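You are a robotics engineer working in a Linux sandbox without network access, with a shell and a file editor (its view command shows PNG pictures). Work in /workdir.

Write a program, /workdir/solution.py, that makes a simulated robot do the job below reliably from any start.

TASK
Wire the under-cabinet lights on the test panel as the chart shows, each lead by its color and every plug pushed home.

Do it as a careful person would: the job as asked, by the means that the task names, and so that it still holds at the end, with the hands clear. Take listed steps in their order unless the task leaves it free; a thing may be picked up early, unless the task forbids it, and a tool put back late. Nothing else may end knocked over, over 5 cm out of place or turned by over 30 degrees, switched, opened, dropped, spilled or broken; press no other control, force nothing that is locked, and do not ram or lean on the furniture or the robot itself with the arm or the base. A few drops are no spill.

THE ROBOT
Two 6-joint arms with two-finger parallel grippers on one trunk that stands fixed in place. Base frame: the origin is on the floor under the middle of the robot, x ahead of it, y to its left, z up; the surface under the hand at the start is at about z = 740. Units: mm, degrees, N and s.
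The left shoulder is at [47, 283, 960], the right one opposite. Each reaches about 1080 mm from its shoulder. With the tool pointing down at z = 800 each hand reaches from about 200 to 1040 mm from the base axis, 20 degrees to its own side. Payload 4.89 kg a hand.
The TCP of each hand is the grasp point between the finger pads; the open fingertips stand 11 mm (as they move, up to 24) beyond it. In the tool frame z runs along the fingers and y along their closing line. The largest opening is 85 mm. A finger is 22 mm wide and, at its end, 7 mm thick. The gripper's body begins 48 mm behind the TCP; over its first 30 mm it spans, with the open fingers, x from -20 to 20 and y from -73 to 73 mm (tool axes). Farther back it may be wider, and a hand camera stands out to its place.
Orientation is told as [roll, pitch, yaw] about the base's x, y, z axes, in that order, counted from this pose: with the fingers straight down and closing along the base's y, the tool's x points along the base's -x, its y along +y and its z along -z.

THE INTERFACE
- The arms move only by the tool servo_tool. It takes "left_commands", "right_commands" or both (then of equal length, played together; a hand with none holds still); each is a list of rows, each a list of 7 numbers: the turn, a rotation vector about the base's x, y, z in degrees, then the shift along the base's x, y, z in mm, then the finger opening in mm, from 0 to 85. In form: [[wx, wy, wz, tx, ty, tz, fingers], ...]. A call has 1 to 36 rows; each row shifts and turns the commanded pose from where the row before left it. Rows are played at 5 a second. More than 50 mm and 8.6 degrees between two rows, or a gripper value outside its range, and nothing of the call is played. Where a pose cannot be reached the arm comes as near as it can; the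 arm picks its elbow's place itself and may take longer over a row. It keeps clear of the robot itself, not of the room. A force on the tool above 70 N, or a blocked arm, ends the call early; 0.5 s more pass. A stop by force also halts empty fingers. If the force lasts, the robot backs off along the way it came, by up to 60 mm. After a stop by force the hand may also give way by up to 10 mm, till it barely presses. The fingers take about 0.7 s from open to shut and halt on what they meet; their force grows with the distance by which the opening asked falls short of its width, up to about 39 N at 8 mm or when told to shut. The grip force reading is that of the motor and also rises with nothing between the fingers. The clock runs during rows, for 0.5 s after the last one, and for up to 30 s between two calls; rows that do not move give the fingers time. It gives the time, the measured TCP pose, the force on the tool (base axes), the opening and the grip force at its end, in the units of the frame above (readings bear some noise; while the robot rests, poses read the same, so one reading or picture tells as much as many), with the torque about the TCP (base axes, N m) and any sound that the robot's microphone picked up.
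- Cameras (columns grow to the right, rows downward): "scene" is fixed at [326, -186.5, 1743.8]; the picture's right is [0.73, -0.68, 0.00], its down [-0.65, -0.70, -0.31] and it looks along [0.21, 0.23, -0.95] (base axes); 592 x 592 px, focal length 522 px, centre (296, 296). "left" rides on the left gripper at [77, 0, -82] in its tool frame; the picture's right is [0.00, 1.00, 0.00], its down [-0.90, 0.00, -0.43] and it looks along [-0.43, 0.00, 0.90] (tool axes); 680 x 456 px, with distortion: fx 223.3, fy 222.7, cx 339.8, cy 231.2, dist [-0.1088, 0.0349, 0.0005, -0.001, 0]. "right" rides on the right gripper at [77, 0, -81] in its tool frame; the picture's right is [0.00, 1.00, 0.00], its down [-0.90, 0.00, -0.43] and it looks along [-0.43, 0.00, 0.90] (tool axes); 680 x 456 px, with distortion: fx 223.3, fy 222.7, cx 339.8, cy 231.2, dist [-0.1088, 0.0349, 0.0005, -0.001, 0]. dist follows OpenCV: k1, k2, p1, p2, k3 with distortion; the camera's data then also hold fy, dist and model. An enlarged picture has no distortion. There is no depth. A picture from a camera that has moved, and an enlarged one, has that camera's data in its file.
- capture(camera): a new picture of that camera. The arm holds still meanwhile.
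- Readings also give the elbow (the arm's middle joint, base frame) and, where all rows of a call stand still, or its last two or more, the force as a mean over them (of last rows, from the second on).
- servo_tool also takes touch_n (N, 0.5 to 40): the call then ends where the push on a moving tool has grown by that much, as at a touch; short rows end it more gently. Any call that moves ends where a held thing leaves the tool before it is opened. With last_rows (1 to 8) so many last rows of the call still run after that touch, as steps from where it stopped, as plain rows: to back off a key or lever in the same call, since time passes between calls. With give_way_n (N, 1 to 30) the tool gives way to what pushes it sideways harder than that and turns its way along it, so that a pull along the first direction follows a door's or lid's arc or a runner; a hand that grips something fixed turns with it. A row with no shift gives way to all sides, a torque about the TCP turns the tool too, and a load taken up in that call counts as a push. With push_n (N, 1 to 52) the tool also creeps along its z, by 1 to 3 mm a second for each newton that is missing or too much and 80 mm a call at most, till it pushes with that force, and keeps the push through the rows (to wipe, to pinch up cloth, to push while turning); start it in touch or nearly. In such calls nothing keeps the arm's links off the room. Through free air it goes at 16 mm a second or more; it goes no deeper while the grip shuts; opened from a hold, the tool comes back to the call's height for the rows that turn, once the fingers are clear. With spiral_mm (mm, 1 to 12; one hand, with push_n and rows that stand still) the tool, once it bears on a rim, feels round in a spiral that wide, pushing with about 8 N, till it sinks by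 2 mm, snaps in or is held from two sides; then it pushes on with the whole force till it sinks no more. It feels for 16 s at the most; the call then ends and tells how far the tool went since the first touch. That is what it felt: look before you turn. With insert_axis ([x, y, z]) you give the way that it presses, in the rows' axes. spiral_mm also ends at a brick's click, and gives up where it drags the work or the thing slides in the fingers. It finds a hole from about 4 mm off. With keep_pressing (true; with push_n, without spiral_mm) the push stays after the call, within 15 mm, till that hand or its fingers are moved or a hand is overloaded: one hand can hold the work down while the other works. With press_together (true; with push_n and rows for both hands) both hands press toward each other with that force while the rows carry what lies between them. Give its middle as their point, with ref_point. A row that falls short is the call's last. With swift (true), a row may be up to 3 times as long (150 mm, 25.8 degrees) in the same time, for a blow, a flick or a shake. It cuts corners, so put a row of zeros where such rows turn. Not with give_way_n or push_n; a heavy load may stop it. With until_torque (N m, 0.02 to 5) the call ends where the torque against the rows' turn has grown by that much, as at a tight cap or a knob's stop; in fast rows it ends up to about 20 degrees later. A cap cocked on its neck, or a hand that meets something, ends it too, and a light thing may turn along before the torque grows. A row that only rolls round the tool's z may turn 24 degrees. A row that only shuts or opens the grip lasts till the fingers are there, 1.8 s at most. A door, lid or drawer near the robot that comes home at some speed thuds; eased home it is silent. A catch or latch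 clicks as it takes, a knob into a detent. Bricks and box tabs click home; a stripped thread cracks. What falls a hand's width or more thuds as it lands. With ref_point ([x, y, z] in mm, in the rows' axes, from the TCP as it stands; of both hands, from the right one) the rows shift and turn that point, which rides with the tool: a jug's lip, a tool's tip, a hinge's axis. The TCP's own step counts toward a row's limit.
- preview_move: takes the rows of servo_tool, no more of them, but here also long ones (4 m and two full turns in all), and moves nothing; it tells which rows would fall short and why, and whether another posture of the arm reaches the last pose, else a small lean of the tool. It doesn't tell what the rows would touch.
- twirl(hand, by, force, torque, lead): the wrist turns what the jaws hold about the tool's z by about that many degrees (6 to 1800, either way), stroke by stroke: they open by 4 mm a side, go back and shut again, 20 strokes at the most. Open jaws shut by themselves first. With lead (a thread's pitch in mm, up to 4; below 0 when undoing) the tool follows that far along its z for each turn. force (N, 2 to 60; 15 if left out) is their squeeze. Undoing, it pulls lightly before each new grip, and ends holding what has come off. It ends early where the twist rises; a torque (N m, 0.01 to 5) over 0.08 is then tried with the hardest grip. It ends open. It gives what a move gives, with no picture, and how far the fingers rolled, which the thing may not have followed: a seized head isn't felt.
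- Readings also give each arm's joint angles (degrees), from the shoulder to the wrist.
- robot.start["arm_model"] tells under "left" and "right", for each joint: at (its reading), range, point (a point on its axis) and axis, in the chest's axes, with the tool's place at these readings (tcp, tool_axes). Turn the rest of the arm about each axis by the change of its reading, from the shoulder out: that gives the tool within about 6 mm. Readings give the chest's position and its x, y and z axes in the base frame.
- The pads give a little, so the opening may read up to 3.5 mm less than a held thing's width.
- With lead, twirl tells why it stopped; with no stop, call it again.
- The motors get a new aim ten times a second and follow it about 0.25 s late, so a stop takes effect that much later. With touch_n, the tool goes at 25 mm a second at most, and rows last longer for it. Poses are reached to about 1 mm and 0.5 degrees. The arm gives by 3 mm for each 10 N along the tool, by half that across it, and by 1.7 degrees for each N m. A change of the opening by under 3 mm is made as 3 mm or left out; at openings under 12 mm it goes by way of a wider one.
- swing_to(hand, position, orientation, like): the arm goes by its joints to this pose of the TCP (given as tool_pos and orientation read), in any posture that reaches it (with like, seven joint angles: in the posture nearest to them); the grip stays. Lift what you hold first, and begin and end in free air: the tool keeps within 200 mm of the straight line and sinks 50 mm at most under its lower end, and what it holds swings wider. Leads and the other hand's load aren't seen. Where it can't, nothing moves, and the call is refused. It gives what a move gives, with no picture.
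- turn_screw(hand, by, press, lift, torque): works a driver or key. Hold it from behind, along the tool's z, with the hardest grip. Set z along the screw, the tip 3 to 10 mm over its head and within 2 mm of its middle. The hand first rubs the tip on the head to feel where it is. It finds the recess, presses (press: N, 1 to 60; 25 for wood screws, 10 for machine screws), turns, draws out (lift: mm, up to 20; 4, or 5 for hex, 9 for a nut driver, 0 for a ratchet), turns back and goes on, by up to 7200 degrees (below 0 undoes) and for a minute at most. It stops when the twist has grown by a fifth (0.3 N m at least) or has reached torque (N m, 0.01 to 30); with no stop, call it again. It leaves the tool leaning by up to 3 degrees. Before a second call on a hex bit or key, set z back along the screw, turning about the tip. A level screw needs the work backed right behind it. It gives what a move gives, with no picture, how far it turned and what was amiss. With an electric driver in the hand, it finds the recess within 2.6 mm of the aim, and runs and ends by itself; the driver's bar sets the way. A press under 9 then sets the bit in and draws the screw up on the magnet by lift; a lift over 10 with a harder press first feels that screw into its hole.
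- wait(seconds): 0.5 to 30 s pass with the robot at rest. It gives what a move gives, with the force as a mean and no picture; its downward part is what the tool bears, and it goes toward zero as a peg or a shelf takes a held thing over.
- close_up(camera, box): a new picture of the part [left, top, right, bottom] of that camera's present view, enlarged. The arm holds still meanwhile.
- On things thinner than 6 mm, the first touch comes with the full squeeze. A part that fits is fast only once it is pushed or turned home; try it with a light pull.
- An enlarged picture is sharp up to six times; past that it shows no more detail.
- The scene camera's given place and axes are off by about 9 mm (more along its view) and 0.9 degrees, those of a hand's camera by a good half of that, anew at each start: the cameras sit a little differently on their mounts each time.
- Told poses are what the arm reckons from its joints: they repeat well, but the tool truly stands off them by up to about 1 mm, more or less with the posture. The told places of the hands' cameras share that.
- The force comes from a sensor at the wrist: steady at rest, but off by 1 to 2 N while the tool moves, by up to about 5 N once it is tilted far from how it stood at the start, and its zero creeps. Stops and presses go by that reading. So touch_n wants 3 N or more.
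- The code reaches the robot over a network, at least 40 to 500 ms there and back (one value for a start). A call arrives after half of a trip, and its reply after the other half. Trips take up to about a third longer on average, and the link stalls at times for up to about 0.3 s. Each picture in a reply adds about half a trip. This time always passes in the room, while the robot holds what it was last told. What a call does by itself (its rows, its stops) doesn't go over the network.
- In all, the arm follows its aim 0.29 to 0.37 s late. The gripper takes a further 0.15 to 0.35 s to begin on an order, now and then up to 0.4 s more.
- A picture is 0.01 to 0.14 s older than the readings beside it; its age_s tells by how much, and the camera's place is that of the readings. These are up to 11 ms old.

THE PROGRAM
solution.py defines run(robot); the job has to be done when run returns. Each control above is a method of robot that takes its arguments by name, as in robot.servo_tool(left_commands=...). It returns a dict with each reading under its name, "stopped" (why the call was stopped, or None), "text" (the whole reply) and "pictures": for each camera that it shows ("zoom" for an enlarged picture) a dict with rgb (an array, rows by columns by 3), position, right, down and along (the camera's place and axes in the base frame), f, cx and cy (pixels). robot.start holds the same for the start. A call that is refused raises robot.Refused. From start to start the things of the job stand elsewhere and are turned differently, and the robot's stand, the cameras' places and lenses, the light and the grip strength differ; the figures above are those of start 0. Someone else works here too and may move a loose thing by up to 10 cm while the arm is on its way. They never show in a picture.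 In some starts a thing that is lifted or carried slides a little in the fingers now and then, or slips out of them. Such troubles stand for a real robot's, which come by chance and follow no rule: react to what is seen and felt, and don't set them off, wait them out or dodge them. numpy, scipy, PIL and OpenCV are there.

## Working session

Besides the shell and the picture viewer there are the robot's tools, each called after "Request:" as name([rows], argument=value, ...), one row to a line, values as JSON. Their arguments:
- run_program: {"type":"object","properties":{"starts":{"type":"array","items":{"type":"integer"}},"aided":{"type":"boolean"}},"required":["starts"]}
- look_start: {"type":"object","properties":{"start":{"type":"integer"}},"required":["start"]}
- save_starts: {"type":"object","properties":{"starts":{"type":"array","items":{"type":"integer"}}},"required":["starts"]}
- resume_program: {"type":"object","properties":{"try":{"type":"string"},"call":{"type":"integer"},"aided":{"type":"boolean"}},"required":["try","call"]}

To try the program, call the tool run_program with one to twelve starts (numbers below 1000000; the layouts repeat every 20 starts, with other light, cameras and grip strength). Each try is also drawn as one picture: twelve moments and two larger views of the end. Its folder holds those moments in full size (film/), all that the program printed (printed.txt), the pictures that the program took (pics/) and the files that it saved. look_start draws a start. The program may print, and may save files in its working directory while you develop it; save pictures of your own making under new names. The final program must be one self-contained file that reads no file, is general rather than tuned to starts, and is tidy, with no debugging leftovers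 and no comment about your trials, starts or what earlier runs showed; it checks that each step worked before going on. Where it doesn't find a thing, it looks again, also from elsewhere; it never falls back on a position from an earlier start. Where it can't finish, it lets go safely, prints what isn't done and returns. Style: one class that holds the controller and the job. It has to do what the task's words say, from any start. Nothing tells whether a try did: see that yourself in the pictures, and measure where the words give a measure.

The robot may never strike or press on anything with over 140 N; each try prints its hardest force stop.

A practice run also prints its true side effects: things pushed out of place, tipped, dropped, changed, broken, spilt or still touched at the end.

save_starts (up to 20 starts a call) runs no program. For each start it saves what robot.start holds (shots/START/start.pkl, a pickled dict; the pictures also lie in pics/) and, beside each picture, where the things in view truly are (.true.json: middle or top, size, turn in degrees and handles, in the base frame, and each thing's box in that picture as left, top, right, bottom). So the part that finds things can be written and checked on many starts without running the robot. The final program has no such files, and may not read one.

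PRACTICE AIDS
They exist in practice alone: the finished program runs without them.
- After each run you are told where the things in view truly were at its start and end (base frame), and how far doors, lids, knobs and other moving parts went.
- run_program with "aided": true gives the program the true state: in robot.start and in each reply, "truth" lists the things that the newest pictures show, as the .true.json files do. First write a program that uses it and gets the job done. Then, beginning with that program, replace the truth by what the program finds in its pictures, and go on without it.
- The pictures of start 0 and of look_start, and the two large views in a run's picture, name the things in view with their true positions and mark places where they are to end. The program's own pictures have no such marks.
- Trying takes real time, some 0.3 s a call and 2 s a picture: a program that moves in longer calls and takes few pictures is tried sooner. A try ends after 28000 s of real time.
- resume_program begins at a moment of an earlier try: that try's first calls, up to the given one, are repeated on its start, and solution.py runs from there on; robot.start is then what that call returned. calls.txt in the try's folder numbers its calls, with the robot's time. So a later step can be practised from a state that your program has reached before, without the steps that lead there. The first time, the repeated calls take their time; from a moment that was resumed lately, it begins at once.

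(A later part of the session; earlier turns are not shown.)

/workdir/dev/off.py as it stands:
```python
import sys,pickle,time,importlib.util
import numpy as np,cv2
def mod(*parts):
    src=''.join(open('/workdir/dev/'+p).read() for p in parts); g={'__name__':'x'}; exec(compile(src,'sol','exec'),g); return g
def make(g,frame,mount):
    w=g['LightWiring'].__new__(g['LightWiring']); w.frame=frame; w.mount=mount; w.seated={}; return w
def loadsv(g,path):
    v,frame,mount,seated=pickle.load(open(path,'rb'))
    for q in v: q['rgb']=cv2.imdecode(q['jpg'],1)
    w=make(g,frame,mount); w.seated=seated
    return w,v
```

```bash
cd /workdir/runs && for d in 008* 009*; do echo == $d; grep -v '^  ' $d/log.txt | grep -v '^[0-9]* socket\|inspect' | sed -e 's/SURVEY \([0-9]*\) \(sb[0-9]*\).*/S\1 \2/' | grep -v 'plug \[\|cord \[' | cut -c1-60 | awk '{printf "%s %s %s; ", $2,$3,($2=="PLUG"?$NF:"")} END{print ""}'; done; cat 009*/log.txt 008*/log.txt | grep '^  ' | sed -e 's/.*gap [0-9.]* *//' | sed -e 's/[0-9][0-9.]*/N/g' | sort | uniq -c | sort -rn | head -20
```

```text
== 008_start3
S1 sb0 ; RELAY white ; S2 sb0 ; RELAY yellow ; S5 sb1 ; PLUG white PANTRY; S8 sb2 ; RELAY yellow ; S9 sb3 ; RELAY yellow ; S10 sb4 ; RELAY yellow ; S11 sb5 ; RELAY yellow ; S12 sb6 ; PLUG white PANTRY; S13 sb0 ; PLUG white 3; S15 sb0 ; PLUG white 1; S17 sb0 ; RELAY black ; S19 sb0 ; PLUG white RANGE; S21 sb0 ; RELAY white ; S23 sb0 ; PLUG white 2; S24 sb0 ; PLUG white SINK; S25 sb0 ; RELAY yellow ; S28 sb1 ; RELAY yellow ; S31 sb2 ; RELAY yellow ; S33 sb3 ; RELAY yellow ; S34 sb4 ; RELAY yellow ; S36 sb5 ; RELAY yellow ; S38 sb6 ; RELAY yellow ; S40 sb7 ; RELAY yellow ; S42 sb8 ; RELAY yellow ; S44 sb9 ; RELAY yellow ; S47 sb10 ; RELAY yellow ; S49 sb11 ; RELAY yellow ; S50 sb12 ; RELAY yellow ; 
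== 008_start5
S1 sb0 ; RELAY white ; S2 sb0 ; RELAY yellow ; S3 sb0 ; PLUG white 3; S4 sb0 ; PLUG white PANTRY; S5 sb0 ; RELAY white ; S6 sb0 ; PLUG white 1; S7 sb0 ; PLUG white RANGE; S8 sb0 ; RELAY white ; S9 sb0 ; PLUG white 2; S10 sb0 ; DRAW white ; S11 sb0 ; PLUG white SINK; S12 sb0 ; RELAY black ; S13 sb0 ; RELAY yellow ; S14 sb0 ; PLUG yellow SENSOR; S15 sb0 ; PLUG yellow DOOR; S16 sb0 ; PLUG black DRIVER; S17 sb0 ; PLUG black POWER; 
== 009_start20
S1 sb0 ; RELAY yellow ; S2 sb0 ; PLUG white PANTRY; S3 sb0 ; PLUG white 3; S4 sb0 ; RELAY white ; S5 sb0 ; RELAY white ; S6 sb0 ; RELAY white ; S7 sb0 ; PLUG white 1; S8 sb0 ; PLUG white RANGE; S9 sb0 ; RELAY white ; S10 sb0 ; PLUG white 2; S11 sb0 ; PLUG white SINK; S12 sb0 ; RELAY black ; S14 sb0 ; RELAY yellow ; S16 sb0 ; PLUG yellow SENSOR; S18 sb0 ; PLUG yellow DOOR; S20 sb0 ; RELAY black ; S22 sb0 ; PLUG black DRIVER; S23 sb0 ; PLUG black POWER; 
== 009_start21
S1 sb0 ; RELAY white ; S2 sb0 ; RELAY yellow ; S3 sb0 ; PLUG white PANTRY; S4 sb0 ; PLUG white 3; S5 sb0 ; PLUG white 1; S6 sb0 ; RELAY black ; S7 sb0 ; PLUG white RANGE; S8 sb0 ; RELAY white ; S9 sb0 ; PLUG white 2; S10 sb0 ; PLUG white SINK; S11 sb0 ; RELAY black ; S12 sb0 ; RELAY yellow ; S13 sb0 ; PLUG yellow SENSOR; S14 sb0 ; PLUG yellow DOOR; S15 sb0 ; RELAY black ; S17 sb0 ; PLUG black DRIVER; S18 sb0 ; PLUG black POWER; 
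== 009_start22
S1 sb0 ; RELAY white ; S2 sb1 ; RELAY yellow ; S3 sb0 ; PLUG white PANTRY; S4 sb0 ; PLUG white 3; S5 sb0 ; RELAY black ; S6 sb0 ; RELAY white ; S7 sb1 ; RELAY white ; S8 sb2 ; RELAY white ; S9 sb3 ; RELAY white ; S10 sb4 ; RELAY white ; S12 sb0 ; RELAY white ; S13 sb1 ; RELAY white ; S15 sb2 ; RELAY white ; S16 sb0 ; PLUG white 1; S18 sb0 ; PLUG white RANGE; S20 sb0 ; RELAY white ; S22 sb0 ; PLUG white 2; S24 sb0 ; DRAW white ; S26 sb0 ; PLUG white SINK; S28 sb0 ; RELAY yellow ; S30 sb1 ; RELAY yellow ; S32 sb2 ; RELAY yellow ; S34 sb3 ; RELAY yellow ; S36 sb0 ; PLUG yellow SENSOR; S38 sb0 ; PLUG yellow DOOR; S40 sb0 ; RELAY black ; S42 sb0 ; PLUG black DRIVER; S43 sb0 ; PLUG black POWER; 
== 009_start24
S1 sb0 ; RELAY white ; S2 sb0 ; RELAY yellow ; S3 sb0 ; PLUG white PANTRY; S4 sb0 ; PLUG white 3; S5 sb0 ; PLUG white 1; S6 sb0 ; RELAY white ; S7 sb0 ; RELAY black ; S10 sb0 ; PLUG white RANGE; S12 sb0 ; RELAY white ; S13 sb0 ; PLUG white 2; S14 sb0 ; DRAW white ; S15 sb0 ; PLUG white SINK; S17 sb0 ; RELAY yellow ; S18 sb0 ; PLUG yellow SENSOR; S20 sb0 ; PLUG yellow DOOR; S23 sb0 ; RELAY black ; S24 sb0 ; PLUG black DRIVER; S25 sb0 ; PLUG black POWER; 
== 009_start26
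S1 sb0 ; RELAY white ; S2 sb0 ; RELAY yellow ; S3 sb0 ; RELAY white ; S4 sb0 ; PLUG white 3; S5 sb0 ; PLUG white PANTRY; S6 sb0 ; RELAY white ; S7 sb0 ; PLUG white 1; S8 sb0 ; PLUG white RANGE; S9 sb0 ; RELAY white ; S10 sb0 ; PLUG white 2; S11 sb0 ; RELAY black ; S12 sb0 ; PLUG white SINK; S14 sb0 ; RELAY yellow ; S16 sb0 ; PLUG yellow DOOR; S18 sb0 ; PLUG yellow SENSOR; S20 sb0 ; PLUG black DRIVER; S21 sb0 ; PLUG black POWER; 
== 009_start27
S1 sb0 ; RELAY white ; S2 sb0 ; RELAY yellow ; S3 sb0 ; PLUG white PANTRY; S4 sb0 ; PLUG white 3; S5 sb0 ; PLUG white 1; S6 sb0 ; PLUG white RANGE; S7 sb0 ; RELAY white ; S8 sb0 ; RELAY white ; S9 sb0 ; PLUG white 2; S10 sb0 ; PLUG white SINK; S11 sb0 ; RELAY black ; S13 sb0 ; RELAY yellow ; S15 sb0 ; PLUG yellow SENSOR; S17 sb0 ; PLUG yellow DOOR; S19 sb0 ; RELAY black ; S21 sb0 ; PLUG black DRIVER; S22 sb0 ; PLUG black POWER; 
   2042 
    131 {'touch_n': N} stopped in row N (left hand): the force on the tool changed by as much as was asked; the commanded pose now lies on the row's line, as far along as th
     81 {'touch_n': N} stopped in row N (right hand): the force on the tool changed by as much as was asked; the commanded pose now lies on the row's line, as far along as t
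     76 {'touch_n': N} heard: snap
      8 {'touch_n': N}
      5 right hand out of reach, approached as far as the arm can: row N (row N: the arm would meet the other arm; short by N mm and N degrees)
      1 {'touch_n': N} stopped in row N (left hand): the force on the tool changed by as much as was asked; the commanded pose now lies on the row's line, as far along as t
      1 right hand out of reach, approached as far as the arm can: row N (row N: joint N at its end (N is at the shoulder); short by N mm and N degrees)
      1 right hand out of reach, approached as far as the arm can: row N (row N: joint N at its end (N is at the shoulder); short by N mm and N degrees
      1 heard: thud, thud
```

```bash
cd /workdir/runs && grep -n -B6 -A6 'thud' 00[89]*/log.txt | cut -c1-200; echo; grep -n "{'touch_n': [0-9]*} *$" 00[89]*/log.txt | cut -c1-170; echo; grep -v '^  ' 009_start22/log.txt | cut -c1-260 | sed -n 1,75p
```

```text
008_start3/log.txt-59-  166 r n4 [-49.3, -385.5, 36.4, -0.2, 0.2, 9.0] [-0.8, -0.8, 3.0] gap 22.5 
008_start3/log.txt-60-  167 r n11 [-49.1, -385.6, 36.4, -0.1, 0.2, 9.0] [-0.3, 0.2, 0.8] gap 22.5 {'touch_n': 3} stopped in row 3 (right hand): the force on the tool changed by as much as was asked; t
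008_start3/log.txt-61-  168 r n2 [-49.8, -385.0, 37.4, -0.1, 0.2, 9.0] [0.0, 0.1, -0.1] gap 22.1 
008_start3/log.txt-62-  170 r n3 [-50.0, -384.9, 100.0, -0.1, 0.2, 8.9] [0.0, 0.4, -0.8] gap 22.1 
008_start3/log.txt-63-  174 r n15 [-150.4, -20.4, 489.6, -0.1, 0.0, -0.1] [0.0, 0.0, -0.4] gap 22.1 
008_start3/log.txt-64-  181 r n5 [-120.3, -170.1, 449.2, 0.0, 0.0, -0.1] [0.2, 0.1, 0.0] gap 22.5 
008_start3/log.txt:65:  188 r n10 [-239.8, -510.8, 379.5, 0.1, -0.1, -0.1] [0.1, 0.2, 0.1] gap 22.1  heard: thud, thud
008_start3/log.txt-66-  191 l n11 [-120.5, 127.2, 449.7, 0.1, -0.1, -0.0] [-0.2, 0.1, 0.0] gap 85.3 
008_start3/log.txt-67-191 SURVEY 8 sb2 w  c2 [[-162, 21, -7], [-172, -53, 5]] | w  c2 [[-65, 114, -11], [-50, 198, -9]] | w  c6 [[-59, -308, 7], [-52, -385, 15]] | y  c6 [[-175, -338, 21], [-224, -388
008_start3/log.txt-68-191 RELAY yellow [-255. -459.] -8 right -79 to [-306  300] -90 0.95
008_start3/log.txt-69-  200 l n11 [-240.5, 527.2, 381.5, -0.2, -0.2, -0.0] [0.1, -0.3, 0.2] gap 85.3 
008_start3/log.txt-70-  203 r n12 [-255.1, -460.0, 110.0, -0.3, 0.0, -79.1] [-0.1, -0.3, 0.5] gap 16.0 
008_start3/log.txt-71-203 cord [-254.5 -458.8] [0.8 1.2] 0.12

008_start3/log.txt:47:  131 r n9 [-150.2, 287.1, 28.3, -0.2, 0.3, -90.2] [-0.7, -0.3, 0.9] gap 2.1 {'touch_n': 4}
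008_start3/log.txt:98:  272 r n9 [-149.8, 235.4, 28.1, -0.1, 0.1, -90.5] [-0.1, -0.3, 2.0] gap 2.7 {'touch_n': 4}
008_start5/log.txt:191:  441 l n9 [-240.4, -53.1, 28.4, 0.0, 0.0, 22.4] [-0.4, 1.3, 0.7] gap 3.3 {'touch_n': 4}
009_start22/log.txt:263:  673 l n9 [-216.8, -53.4, 28.1, -0.2, -0.1, -157.6] [0.0, -0.4, 0.1] gap 3.2 {'touch_n': 4}
009_start22/log.txt:297:  757 l n11 [-335.7, 288.5, 25.6, -0.2, -0.2, -89.8] [0.3, -0.2, 0.6] gap 16.4 {'touch_n': 3}
009_start22/log.txt:308:  790 l n11 [-334.9, 288.5, 25.7, -0.1, 0.0, -91.1] [0.1, 0.0, 0.6] gap 16.4 {'touch_n': 3}
009_start22/log.txt:319:  827 l n11 [-317.8, 245.4, 25.0, 0.0, -0.2, 139.5] [0.1, -0.2, 0.3] gap 16.4 {'touch_n': 3}
009_start24/log.txt:210:  512 r n9 [-241.3, -52.8, 28.2, 0.3, 0.0, 22.3] [-0.4, -0.1, -1.2] gap 2.8 {'touch_n': 4}

70 SURVEY 1 sb0 w  c2 [[-76, 125, -1], [-75, 210, 1]] | w  c2 [[-52, 10, 5], [-49, -75, 1]] | w  c3 [[-131, -285, -11], [-149, -367, -13]] | y  c2 [[-100, -118, 9], [-86, -201, 7]] | b  c3 [[-126, -19, 29], [-166, 52, 27]]
70 RELAY white [-222.  -39.] 0 right -78 to [-450, 80] -90 1.02
78 cord [-222.1  -38.7] [ 0.  -0.5] 1.0
102 SURVEY 2 sb1 w  c2 [[-76, 125, -1], [-74, 209, -1]] | w  c18 [[-310, 37, 1], [-291, 104, -1]] | w  c3 [[-131, -286, -13], [-150, -367, -15]] | y  c2 [[-100, -118, 11], [-86, -201, 7]] | b  c2 [[-126, -19, 29], [-166, 51, 27]]
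102 RELAY yellow [-261. -188.] 0 left -84 to [-330, 290] -90 0.97
116 cord [-261.2 -187.7] [0. 0.] 1.0
144 SURVEY 3 sb0 w  c2 [[-75, 209, -1], [-76, 124, -3]] | w  c3 [[-292, 104, -1], [-311, 37, 1]] | w  c4 [[-132, -286, -13], [-150, -368, -15]] | y  c2 [[-161, 255, 5], [-166, 317, -5]] | b  c2 [[-127, -19, 29], [-167, 54, 31]]
144 PLUG white [-150. -368.  -15.] -15 right PANTRY
154 plug [-150.4 -368.2  -15. ] [-149.9 -365.9  -12.5] 0.96
164 socket {'PANTRY': array([   0.        , -354.90233994,   30.17375851])}
184 SURVEY 4 sb0 w PANTRY c3 [[-124, -278, 15]] | w  c2 [[-76, 125, -1], [-75, 210, 1]] | w  c18 [[-291, 104, -3], [-311, 37, 1]] | y  c2 [[-161, 255, 5], [-166, 317, -7]] | b  c2 [[-126, -19, 27], [-166, 51, 25]]
184 PLUG white [-124. -278.   15.] 15 left 3
197 plug [-123.5 -277.6   15. ] [-122.  -275.6   16. ] 0.94
208 socket {'3': array([  0.        , -79.92268944,  30.24164295])}
227 SURVEY 5 sb0 w 3>PANTRY c3 [] | w  c2 [[-75, 209, 1], [-76, 124, -3]] | w  c3 [[-292, 104, -1], [-311, 37, 1]] | y  c2 [[-161, 255, 5], [-166, 317, -5]] | b  c2 [[-127, -19, 29], [-167, 54, 31]]
227 RELAY black [-298.  -70.] 0 left -62 to [-270, 420] -90 1.0
235 cord [-298.4  -70.3] [0. 0.] 1.0
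265 SURVEY 6 sb0 w 3>PANTRY c3 [] | w  c2 [[-75, 209, -1], [-76, 124, -3]] | w  c3 [[-292, 104, -1], [-311, 37, 1]] | y  c2 [[-161, 255, 5], [-167, 317, -5]] | b  c2 [[-108, 383, 3], [-105, 445, -11]]
265 RELAY white [-473.   87.] 0 right -96 to [-270, 10] -90 0.0
281 SURVEY 7 sb1 w 3>PANTRY c3 [] | w  c2 [[-76, 125, -1], [-75, 210, 1]] | w  c17 [[-291, 104, -3], [-310, 37, -1]] | y  c2 [[-160, 255, 5], [-166, 317, -7]] | b  c2 [[-108, 384, 1], [-104, 445, -9]]
281 RELAY white [-467.   84.] 0 right -91 to [-270, 10] -90 0.0
293 SURVEY 8 sb2 w 3>PANTRY c3 [] | w  c2 [[-76, 125, -1], [-75, 210, 1]] | w  c14 [[-291, 104, -3], [-310, 37, 1]] | y  c2 [[-161, 255, 5], [-166, 317, -7]] | b  c2 [[-108, 384, 3], [-104, 445, -11]]
293 RELAY white [-447.  121.] -12 right 29 to [-318, 10] 90 2.43
304 SURVEY 9 sb3 w 3>PANTRY c3 [] | w  c2 [[-76, 125, -1], [-74, 209, -1]] | w  c17 [[-310, 37, 1], [-291, 104, -1]] | y  c2 [[-160, 255, 5], [-166, 317, -5]] | b  c3 [[-108, 383, 3], [-104, 445, -9]]
304 RELAY white [-446.  121.] 12 right 31 to [-318, 10] 90 2.43
316 SURVEY 10 sb4 w 3>PANTRY c3 [] | w  c2 [[-76, 125, -1], [-75, 210, 1]] | w  c17 [[-310, 37, 1], [-291, 104, -3]] | y  c2 [[-160, 255, 5], [-166, 317, -7]] | b  c3 [[-108, 384, 3], [-103, 445, -9]]
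316 RELAY white [-423.   21.] -24 left 0 to [-366, 10] -90 4.84
328 cord [-423.2   20.6] [ 2.  -0.5] 0.95
369 SURVEY 12 sb0 w 3>PANTRY c3 [] | w  c19 [[-217, 37, -13], [-349, -95, -95]] | w  c2 [[-76, 126, -1], [-75, 210, 1]] | y  c2 [[-161, 255, 5], [-167, 319, -1]] | b  c4 [[-104, 445, -11], [-107, 382, 9]]
369 RELAY white [-365.   86.] 0 left -58 to [-270, 10] -90 0.02
381 cord [-365.   86.] [ 0. -1.] 0.31
384 SURVEY 13 sb1 w 3>PANTRY c3 [] | w  c2 [[-75, 209, -1], [-76, 125, -1]] | w  c17 [[-217, 36, -13], [-349, -97, -95]] | y  c2 [[-161, 255, 5], [-166, 317, -5]] | b  c3 [[-108, 383, 3], [-104, 445, -9]]
384 RELAY white [-358.  105.] 0 left -28 to [-270, 10] -90 0.03
393 cord [-357.7  105.2] [40. -2.] 0.66
414 SURVEY 15 sb2 w 3>PANTRY c3 [] | w  c4 [[-215, 42, -11], [-347, -96, -99]] | w  c2 [[-76, 126, -1], [-75, 210, 1]] | y  c2 [[-161, 255, 5], [-167, 319, -1]] | b  c3 [[-104, 445, -11], [-107, 382, 9]]
414 RELAY white [-364.   81.] -12 left -86 to [-318, 10] -90 2.4
426 cord [-364.4   81. ] [ 2.  -0.5] 0.9
452 SURVEY 16 sb0 w 3>PANTRY c3 [] | w  c2 [[-75, 209, 1], [-76, 124, -3]] | w  c3 [[-106, 28, -5], [-182, -52, -13]] | y  c2 [[-161, 255, 5], [-166, 317, -5]] | b  c3 [[-108, 383, 3], [-105, 445, -9]]
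452 PLUG white [-106.   28.   -5.] -5 left 1
460 plug [-105.6   27.7   -5. ] [-104.4   28.2   -6. ] 0.76
470 socket {'1': array([ 0.        ,  0.1309495 , 30.01660538])}
499 SURVEY 18 sb0 w 3>PANTRY c3 [] | w 1 c3 [[-182, -62, -59]] | w  c2 [[-75, 210, 1], [-76, 125, -1]] | y  c2 [[-161, 255, 5], [-167, 319, -1]] | b  c3 [[-103, 444, -13], [-107, 382, 9]]
499 PLUG white [-182.  -62.  -59.] -59 right RANGE
506 plug [-182.1  -61.6  -59. ] [-182.1  -63.1  -59.5] 0.95
518 socket {'RANGE': array([   0.        , -260.14802313,   30.04416895])}
544 SURVEY 20 sb0 w 3>PANTRY c3 [] | w 1>RANGE c2 [] | w  c2 [[-76, 125, -1], [-75, 210, 1]] | y  c2 [[-161, 255, 5], [-167, 319, 1]] | b  c3 [[-103, 443, -11], [-106, 382, 11]]
544 RELAY white [-248.  172.] 0 left -83 to [-318, -10] -90 0.0
556 cord [-247.7  172.3] [0. 0.] 0.94
594 SURVEY 22 sb0 w 3>PANTRY c3 [] | w 1>RANGE c3 [] | w  c2 [[-162, -49, 11], [-152, 26, -5]] | y  c2 [[-161, 255, 5], [-167, 319, -1]] | b  c3 [[-102, 443, -13], [-107, 382, 9]]
594 PLUG white [-152.   26.   -5.] -5 left 2
605 plug [-152.2   25.9   -5. ] [-151.7   24.9   -4. ] 0.76
616 socket {'2': array([  0.        , -40.05995607,  30.39534283])}
645 SURVEY 24 sb0 w 3>PANTRY c3 [] | w 1>RANGE c3 [] | w 2 c2 [[-135, -67, -3]] | y  c2 [[-161, 255, 5], [-167, 319, -1]] | b  c3 [[-103, 443, -11], [-107, 382, 9]]
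645 DRAW white [-190.  -62.] 85 left -180 to [-217.  -53.] -157
659 cord [-190.1  -62. ] [0.  0.5] 0.95
693 SURVEY 26 sb0 w 3>PANTRY c3 [] | w 1>RANGE c3 [] | w 2 c2 [[-147, -56, 5]] | y  c2 [[-161, 255, 5], [-167, 319, -1]] | b  c3 [[-104, 444, -11], [-107, 382, 9]]
693 PLUG white [-147.  -56.    5.] 5 right SINK
701 plug [-147.3  -55.6    5. ] [-146.5  -55.9    5.5] 0.91
712 socket {'SINK': array([   0.        , -165.32461643,   29.9997015 ])}
740 SURVEY 28 sb0 w 3>PANTRY c3 [] | w 1>RANGE c3 [] | w 2>SINK c2 [] | y  c2 [[-161, 255, 5], [-167, 319, -1]] | b  c4 [[-103, 444, -11], [-106, 382, 9]]
740 RELAY yellow [-336.  288.] 0 left -90 to [-270, 160] -90 0.0
752 cord [-335.8  287.6] [0. 0.] 0.99
773 SURVEY 30 sb1 w 3>PANTRY c3 [] | w 1>RANGE c3 [] | w 2>SINK c2 [] | y  c2 [[-161, 255, 5], [-167, 319, -1]] | b  c4 [[-104, 444, -11], [-107, 382, 9]]
773 RELAY yellow [-335.  287.] 0 left -91 to [-270, 160] -90 0.0
785 cord [-335.4  287.4] [0. 0.] 1.0
808 SURVEY 32 sb2 w 3>PANTRY c3 [] | w 1>RANGE c3 [] | w 2>SINK c2 [] | y  c2 [[-161, 255, 5], [-167, 319, -1]] | b  c3 [[-102, 443, -11], [-106, 382, 9]]
808 RELAY yellow [-319.  244.] -12 left 140 to [-318, 160] 90 2.42
822 cord [-318.9  244. ] [ 0.  -0.5] 1.0
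846 SURVEY 34 sb3 w 3>PANTRY c3 [] | w 1>RANGE c3 [] | w 2>SINK c2 [] | y  c2 [[-161, 255, 5], [-167, 319, -1]] | b  c4 [[-104, 444, -9], [-106, 382, 9]]
846 RELAY yellow [-321.  328.] 11 left -128 to [-306, 160] -90 1.82
860 cord [-320.5  327.8] [ 0. -1.] 1.0
900 SURVEY 36 sb0 w 3>PANTRY c3 [] | w 1>RANGE c3 [] | w 2>SINK c2 [] | y  c2 [[-118, 131, 9], [-169, 232, 29]] | b  c3 [[-104, 444, -11], [-106, 382, 9]]
900 PLUG yellow [-169.  232.   29.] 29 left SENSOR
911 plug [-169.1  231.7   29. ] [-169.6  231.7   25.5] 0.92
922 socket {'SENSOR': array([  0.        , 155.01043224,  29.84706116])}
```

```bash
cd /workdir && cat dev/mont.py; cat dev/t7.py; python dev/mont.py pics/m.png 3 runs/009_start20/sv0[1-7].png runs/009_start20/sv09.png runs/009_start20/sv12.png; grep -v '^  ' runs/009_start20/log.txt | grep 'RELAY\|DRAW' | cut -c1-120
```

```text
import sys
from PIL import Image
out,cols=sys.argv[1],int(sys.argv[2]); fs=sys.argv[3:]
ims=[Image.open(f).convert('RGB') for f in fs]
w=max(i.width for i in ims);h=max(i.height for i in ims)
W=Image.new('RGB',(w*cols,h*((len(ims)+cols-1)//cols)))
for k,i in enumerate(ims): W.paste(i,((k%cols)*w,(k//cols)*h))
W.save(out)
# crude planner test: saved survey, motions replaced by their ideal results
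import sys; sys.path.insert(0,'dev')
from off import *
g=mod('core.py','see.py','act.py'); L=g['LightWiring']; S=g['SOCKETS']
class R: pass
class F(L):
    def note(s,*a): print('  ',*a); s.last=a
    def take_cord(s,hand,lead,index,yaw):
        if s.last[0]=='RELAY':
            u,v=s.last[7]; s.leads=[l for l in s.leads if l is not lead]+[{**s.laid(u,v),'colour':lead['colour']}]
        s.active=hand; s.ok=True
    def plug_in(s,hand,lead,k,yaw,socket):
        print('   PLUG',lead['colour'],lead['plugs'][k].round(),round(yaw),hand,socket)
        s.seated[socket]=lead['colour']; rear=np.array([-38,S[socket]])
        if lead['sockets']:
            a,b=S[lead['sockets'][0]],S[socket]; d=.44*np.sqrt(376**2-(a-b)**2); t=np.linspace(0,np.pi,94)
            new={**lead,'path':np.c_[-38-d*np.sin(t),a+(b-a)*(1-np.cos(t))/2],'sockets':lead['sockets']+[socket],'plugs':[]}
        else:
            p=lead['path'][::-1] if k else lead['path']; w=(1-np.arange(len(p))/50).clip(0)[:,None]
            new={**lead,'path':p+w*(rear-p[0]),'sockets':[socket],'plugs':[lead['plugs'][1-k]]}
        s.leads=[l for l in s.leads if l is not lead]+[new]; s.ok=True; s.active=hand
for f in sys.argv[1:]:
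    w0,v=loadsv(g,f); r=R(); n=f.split('start')[1].split('/')[0]; r.start=pickle.load(open(f'shots/{int(n)%20}/start.pkl','rb'))
    w=F(r); w.frame,w.mount=w0.frame,w0.mount
    w.eye=w.camera(v[0])[0]; w.maps=w.mosaic(v); eye=w.camera(v[0])[0]; w.leads=[l for c in g['COLOURS'] for l in w.find_leads(w.maps,c,eye)]
    print(f)
    for _ in range(25):
        if not w.open_links(): break
        link=w.open_links()[0]; w.ok=False; t=time.time()
        (w.begin_link if set(link[1:]).isdisjoint(w.seated) else w.finish_link)(link)
        print('     ',round(time.time()-t,1),w.ok)
72 RELAY yellow [-225. -155.] 0 left -107 to [-270, 280] -90 0.95
197 RELAY white [-233.   30.] 0 left -90 to [-270, -30] -90 0.0
238 RELAY white [-141.  132.] -41 left -108 to [-390, 90] -90 0.99
275 RELAY white [-302.   -2.] 1 left -157 to [-438, 90] -90 1.05
392 RELAY white [-449.   96.] 0 left -98 to [-342, -10] -90 0.0
513 RELAY black [-219.  143.] 0 left -94 to [-306, 420] -90 0.99
567 RELAY yellow [-272.  281.] 0 left -95 to [-270, 160] -90 0.0
728 RELAY black [-313.  406.] 3 left 104 to [-282, 240] 90 0.61
```

View /workdir/pics/m.png

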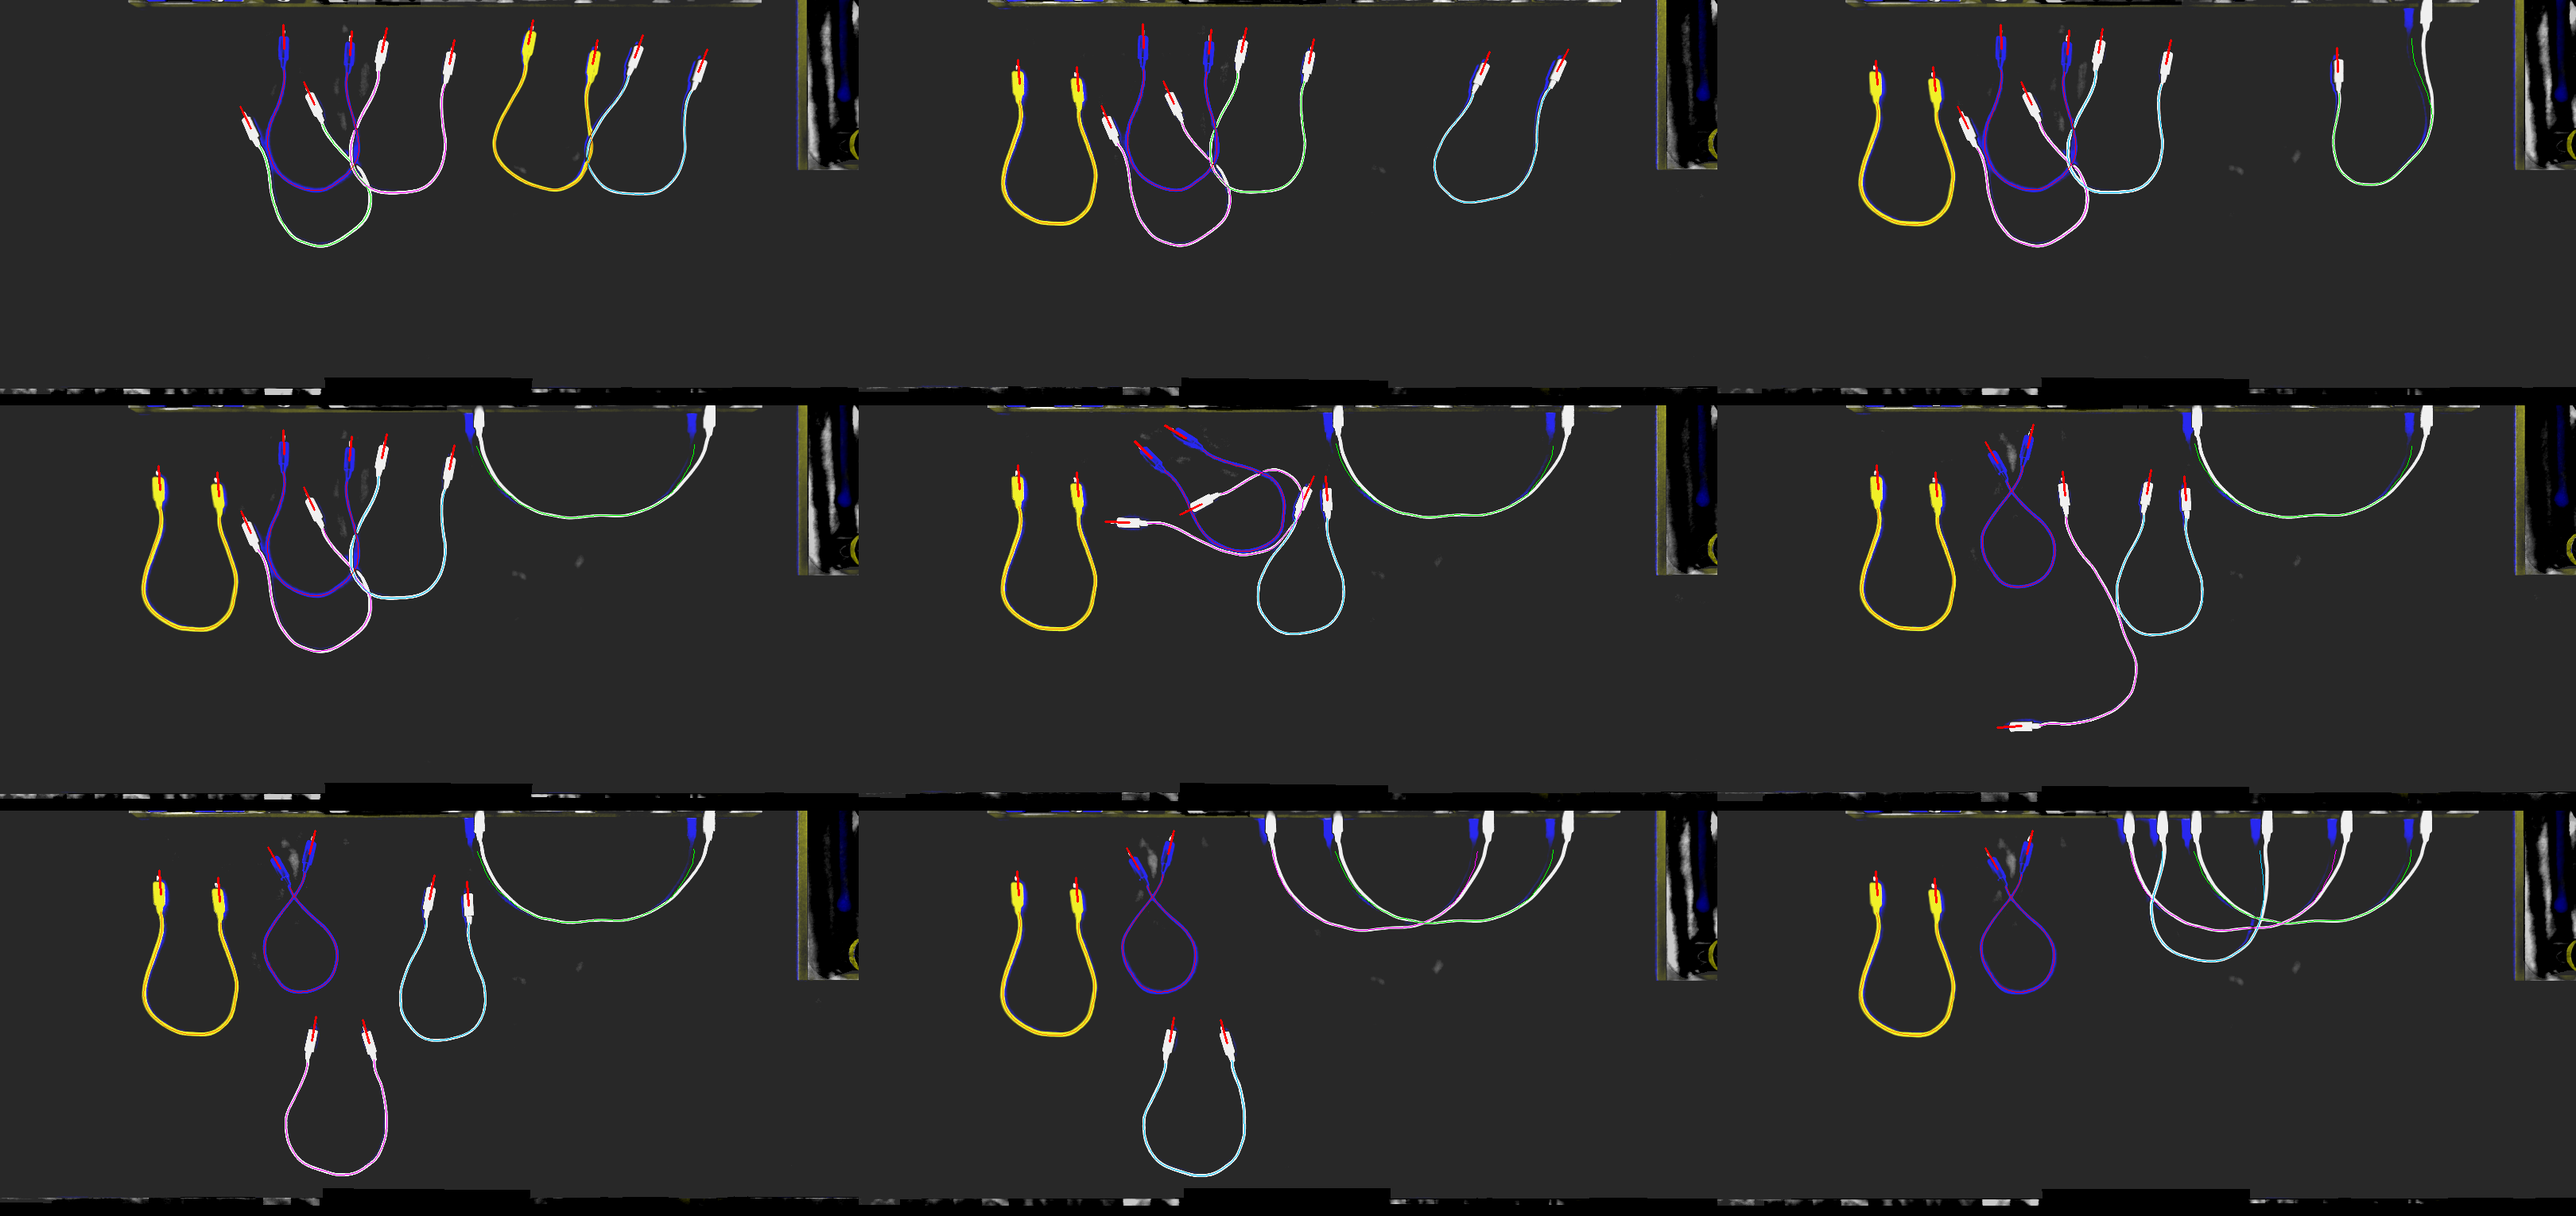

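```bash
cd /workdir/runs && sed -n 291,334p 009_start22/log.txt | cut -c1-150; grep -n -i 'touch_n' 009_start22/calls.txt | tail -22 | head -8 | cut -c1-250; cat ../dev/off.py
```

```text
740 SURVEY 28 sb0 w 3>PANTRY c3 [] | w 1>RANGE c3 [] | w 2>SINK c2 [] | y  c2 [[-161, 255, 5], [-167, 319, -1]] | b  c4 [[-103, 444, -11], [-106, 382,
740 RELAY yellow [-336.  288.] 0 left -90 to [-270, 160] -90 0.0
  748 r n13 [-239.5, -658.6, 380.5, 0.5, 0.1, -0.1] [-0.1, 0.2, 0.7] gap 22.0 
  752 l n14 [-335.8, 288.6, 110.1, -0.2, -0.2, -89.9] [0.0, -0.1, -0.2] gap 16.4 
752 cord [-335.8  287.6] [0. 0.] 0.99
  754 l n4 [-335.4, 288.7, 35.9, -0.2, -0.2, -89.8] [0.1, 0.3, 0.5] gap 16.4 
  757 l n11 [-335.7, 288.5, 25.6, -0.2, -0.2, -89.8] [0.3, -0.2, 0.6] gap 16.4 {'touch_n': 3}
  758 l n4 [-336.3, 289.2, 109.6, -0.1, -0.2, -89.8] [0.1, -0.2, 0.0] gap 16.4 
  762 l n15 [-150.6, -19.4, 499.0, -0.1, 0.1, -0.3] [-0.2, 0.6, -0.1] gap 16.4 
  770 l n11 [-239.8, 381.2, 389.7, -0.4, -0.2, -0.4] [0.0, -0.1, 0.4] gap 16.4 
  773 r n13 [-119.9, -169.0, 449.4, 0.2, 0.2, -0.1] [-0.5, -0.3, -0.2] gap 22.0 
773 SURVEY 30 sb1 w 3>PANTRY c3 [] | w 1>RANGE c3 [] | w 2>SINK c2 [] | y  c2 [[-161, 255, 5], [-167, 319, -1]] | b  c4 [[-104, 444, -11], [-107, 382,
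773 RELAY yellow [-335.  287.] 0 left -91 to [-270, 160] -90 0.0
  782 r n13 [-239.6, -658.3, 380.2, 0.5, 0.1, -0.1] [-0.4, -0.3, -0.2] gap 22.0 
  785 l n14 [-335.3, 288.5, 119.6, -0.1, 0.0, -91.2] [0.5, -0.2, -0.1] gap 16.4 
785 cord [-335.4  287.4] [0. 0.] 1.0
  787 l n4 [-334.8, 288.6, 45.4, -0.1, 0.0, -91.1] [0.0, 0.1, 0.1] gap 16.4 
  790 l n11 [-334.9, 288.5, 25.7, -0.1, 0.0, -91.1] [0.1, 0.0, 0.6] gap 16.4 {'touch_n': 3}
  792 l n4 [-334.9, 289.7, 109.8, 0.0, 0.0, -91.1] [0.6, 0.2, -0.1] gap 16.4 
  796 l n15 [-150.1, -18.9, 499.0, 0.1, -0.1, -0.1] [0.2, 0.1, 0.0] gap 16.4 
  805 l n11 [-239.6, 381.4, 389.7, -0.2, -0.2, -0.2] [0.2, -0.5, 0.2] gap 16.4 
  808 r n13 [-120.0, -169.3, 448.4, 0.2, 0.2, -0.1] [-0.5, -0.8, -0.2] gap 22.0 
808 SURVEY 32 sb2 w 3>PANTRY c3 [] | w 1>RANGE c3 [] | w 2>SINK c2 [] | y  c2 [[-161, 255, 5], [-167, 319, -1]] | b  c3 [[-102, 443, -11], [-106, 382,
808 RELAY yellow [-319.  244.] -12 left 140 to [-318, 160] 90 2.42
  818 r n13 [-239.3, -658.1, 379.9, 0.3, 0.1, -0.1] [0.0, -0.2, 0.0] gap 22.0 
  822 l n20 [-318.2, 245.1, 119.1, 0.0, -0.2, 139.6] [-0.3, -0.8, 0.3] gap 16.4 
822 cord [-318.9  244. ] [ 0.  -0.5] 1.0
  824 l n4 [-317.5, 245.4, 45.2, 0.0, -0.3, 139.5] [0.0, -0.5, 0.4] gap 16.4 
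  827 l n11 [-317.8, 245.4, 25.0, 0.0, -0.2, 139.5] [0.1, -0.2, 0.3] gap 16.4 {'touch_n': 3}
  829 l n4 [-317.3, 246.1, 108.8, 0.0, -0.2, 139.5] [0.4, -0.1, -0.3] gap 16.4 
  834 l n21 [-148.9, -19.4, 499.5, 0.0, 0.1, 0.0] [-0.3, 0.0, 0.0] gap 16.4 
  843 l n11 [-238.6, 380.9, 389.7, -0.3, 0.0, 0.1] [0.3, -0.3, -0.1] gap 16.4 
  846 r n13 [-119.6, -167.9, 448.0, 0.2, 0.2, 0.0] [-0.8, -0.7, -0.1] gap 22.0 
846 SURVEY 34 sb3 w 3>PANTRY c3 [] | w 1>RANGE c3 [] | w 2>SINK c2 [] | y  c2 [[-161, 255, 5], [-167, 319, -1]] | b  c4 [[-104, 444, -9], [-106, 382, 
846 RELAY yellow [-321.  328.] 11 left -128 to [-306, 160] -90 1.82
  855 r n13 [-240.3, -658.4, 380.1, 0.2, 0.0, 0.0] [-0.3, 0.3, 0.7] gap 22.0 
  860 l n19 [-319.8, 328.0, 118.6, -0.3, -0.1, -128.4] [-0.3, 0.4, 0.0] gap 16.4 
860 cord [-320.5  327.8] [ 0. -1.] 1.0
  862 l n4 [-320.5, 328.7, 44.6, -0.3, -0.2, -128.4] [-0.3, 0.1, 0.4] gap 16.4 
  865 l n11 [-320.4, 328.5, 24.5, -0.3, -0.1, -128.4] [0.2, 0.4, 0.0] gap 16.4 {'touch_n': 3} stopped in row 11 (left hand): the force on the tool cha
  866 l n2 [-320.4, 328.8, 25.8, -0.3, -0.1, -128.4] [0.2, 0.5, 0.2] gap 16.4 
  868 l n3 [-321.5, 328.9, 25.7, 0.2, -0.2, -128.4] [0.0, 0.2, 0.4] gap 2.9 
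  874 l n28 [-47.0, 160.5, 329.9, -0.2, 0.0, -90.0] [0.3, 0.3, -0.4] gap 2.0 
  880 l n28 [-305.3, 160.0, 27.0, 0.0, 0.0, -90.1] [-0.1, 0.1, 0.6] gap 1.6 
import sys,pickle,time,importlib.util
import numpy as np,cv2
def mod(*parts):
    src=''.join(open('/workdir/dev/'+p).read() for p in parts); g={'__name__':'x'}; exec(compile(src,'sol','exec'),g); return g
def make(g,frame,mount):
    w=g['LightWiring'].__new__(g['LightWiring']); w.frame=frame; w.mount=mount; w.seated={}; return w
def loadsv(g,path):
    v,frame,mount,seated=pickle.load(open(path,'rb'))
    for q in v: q['rgb']=cv2.imdecode(q['jpg'],1)
    w=make(g,frame,mount); w.seated=seated
    return w,v
```

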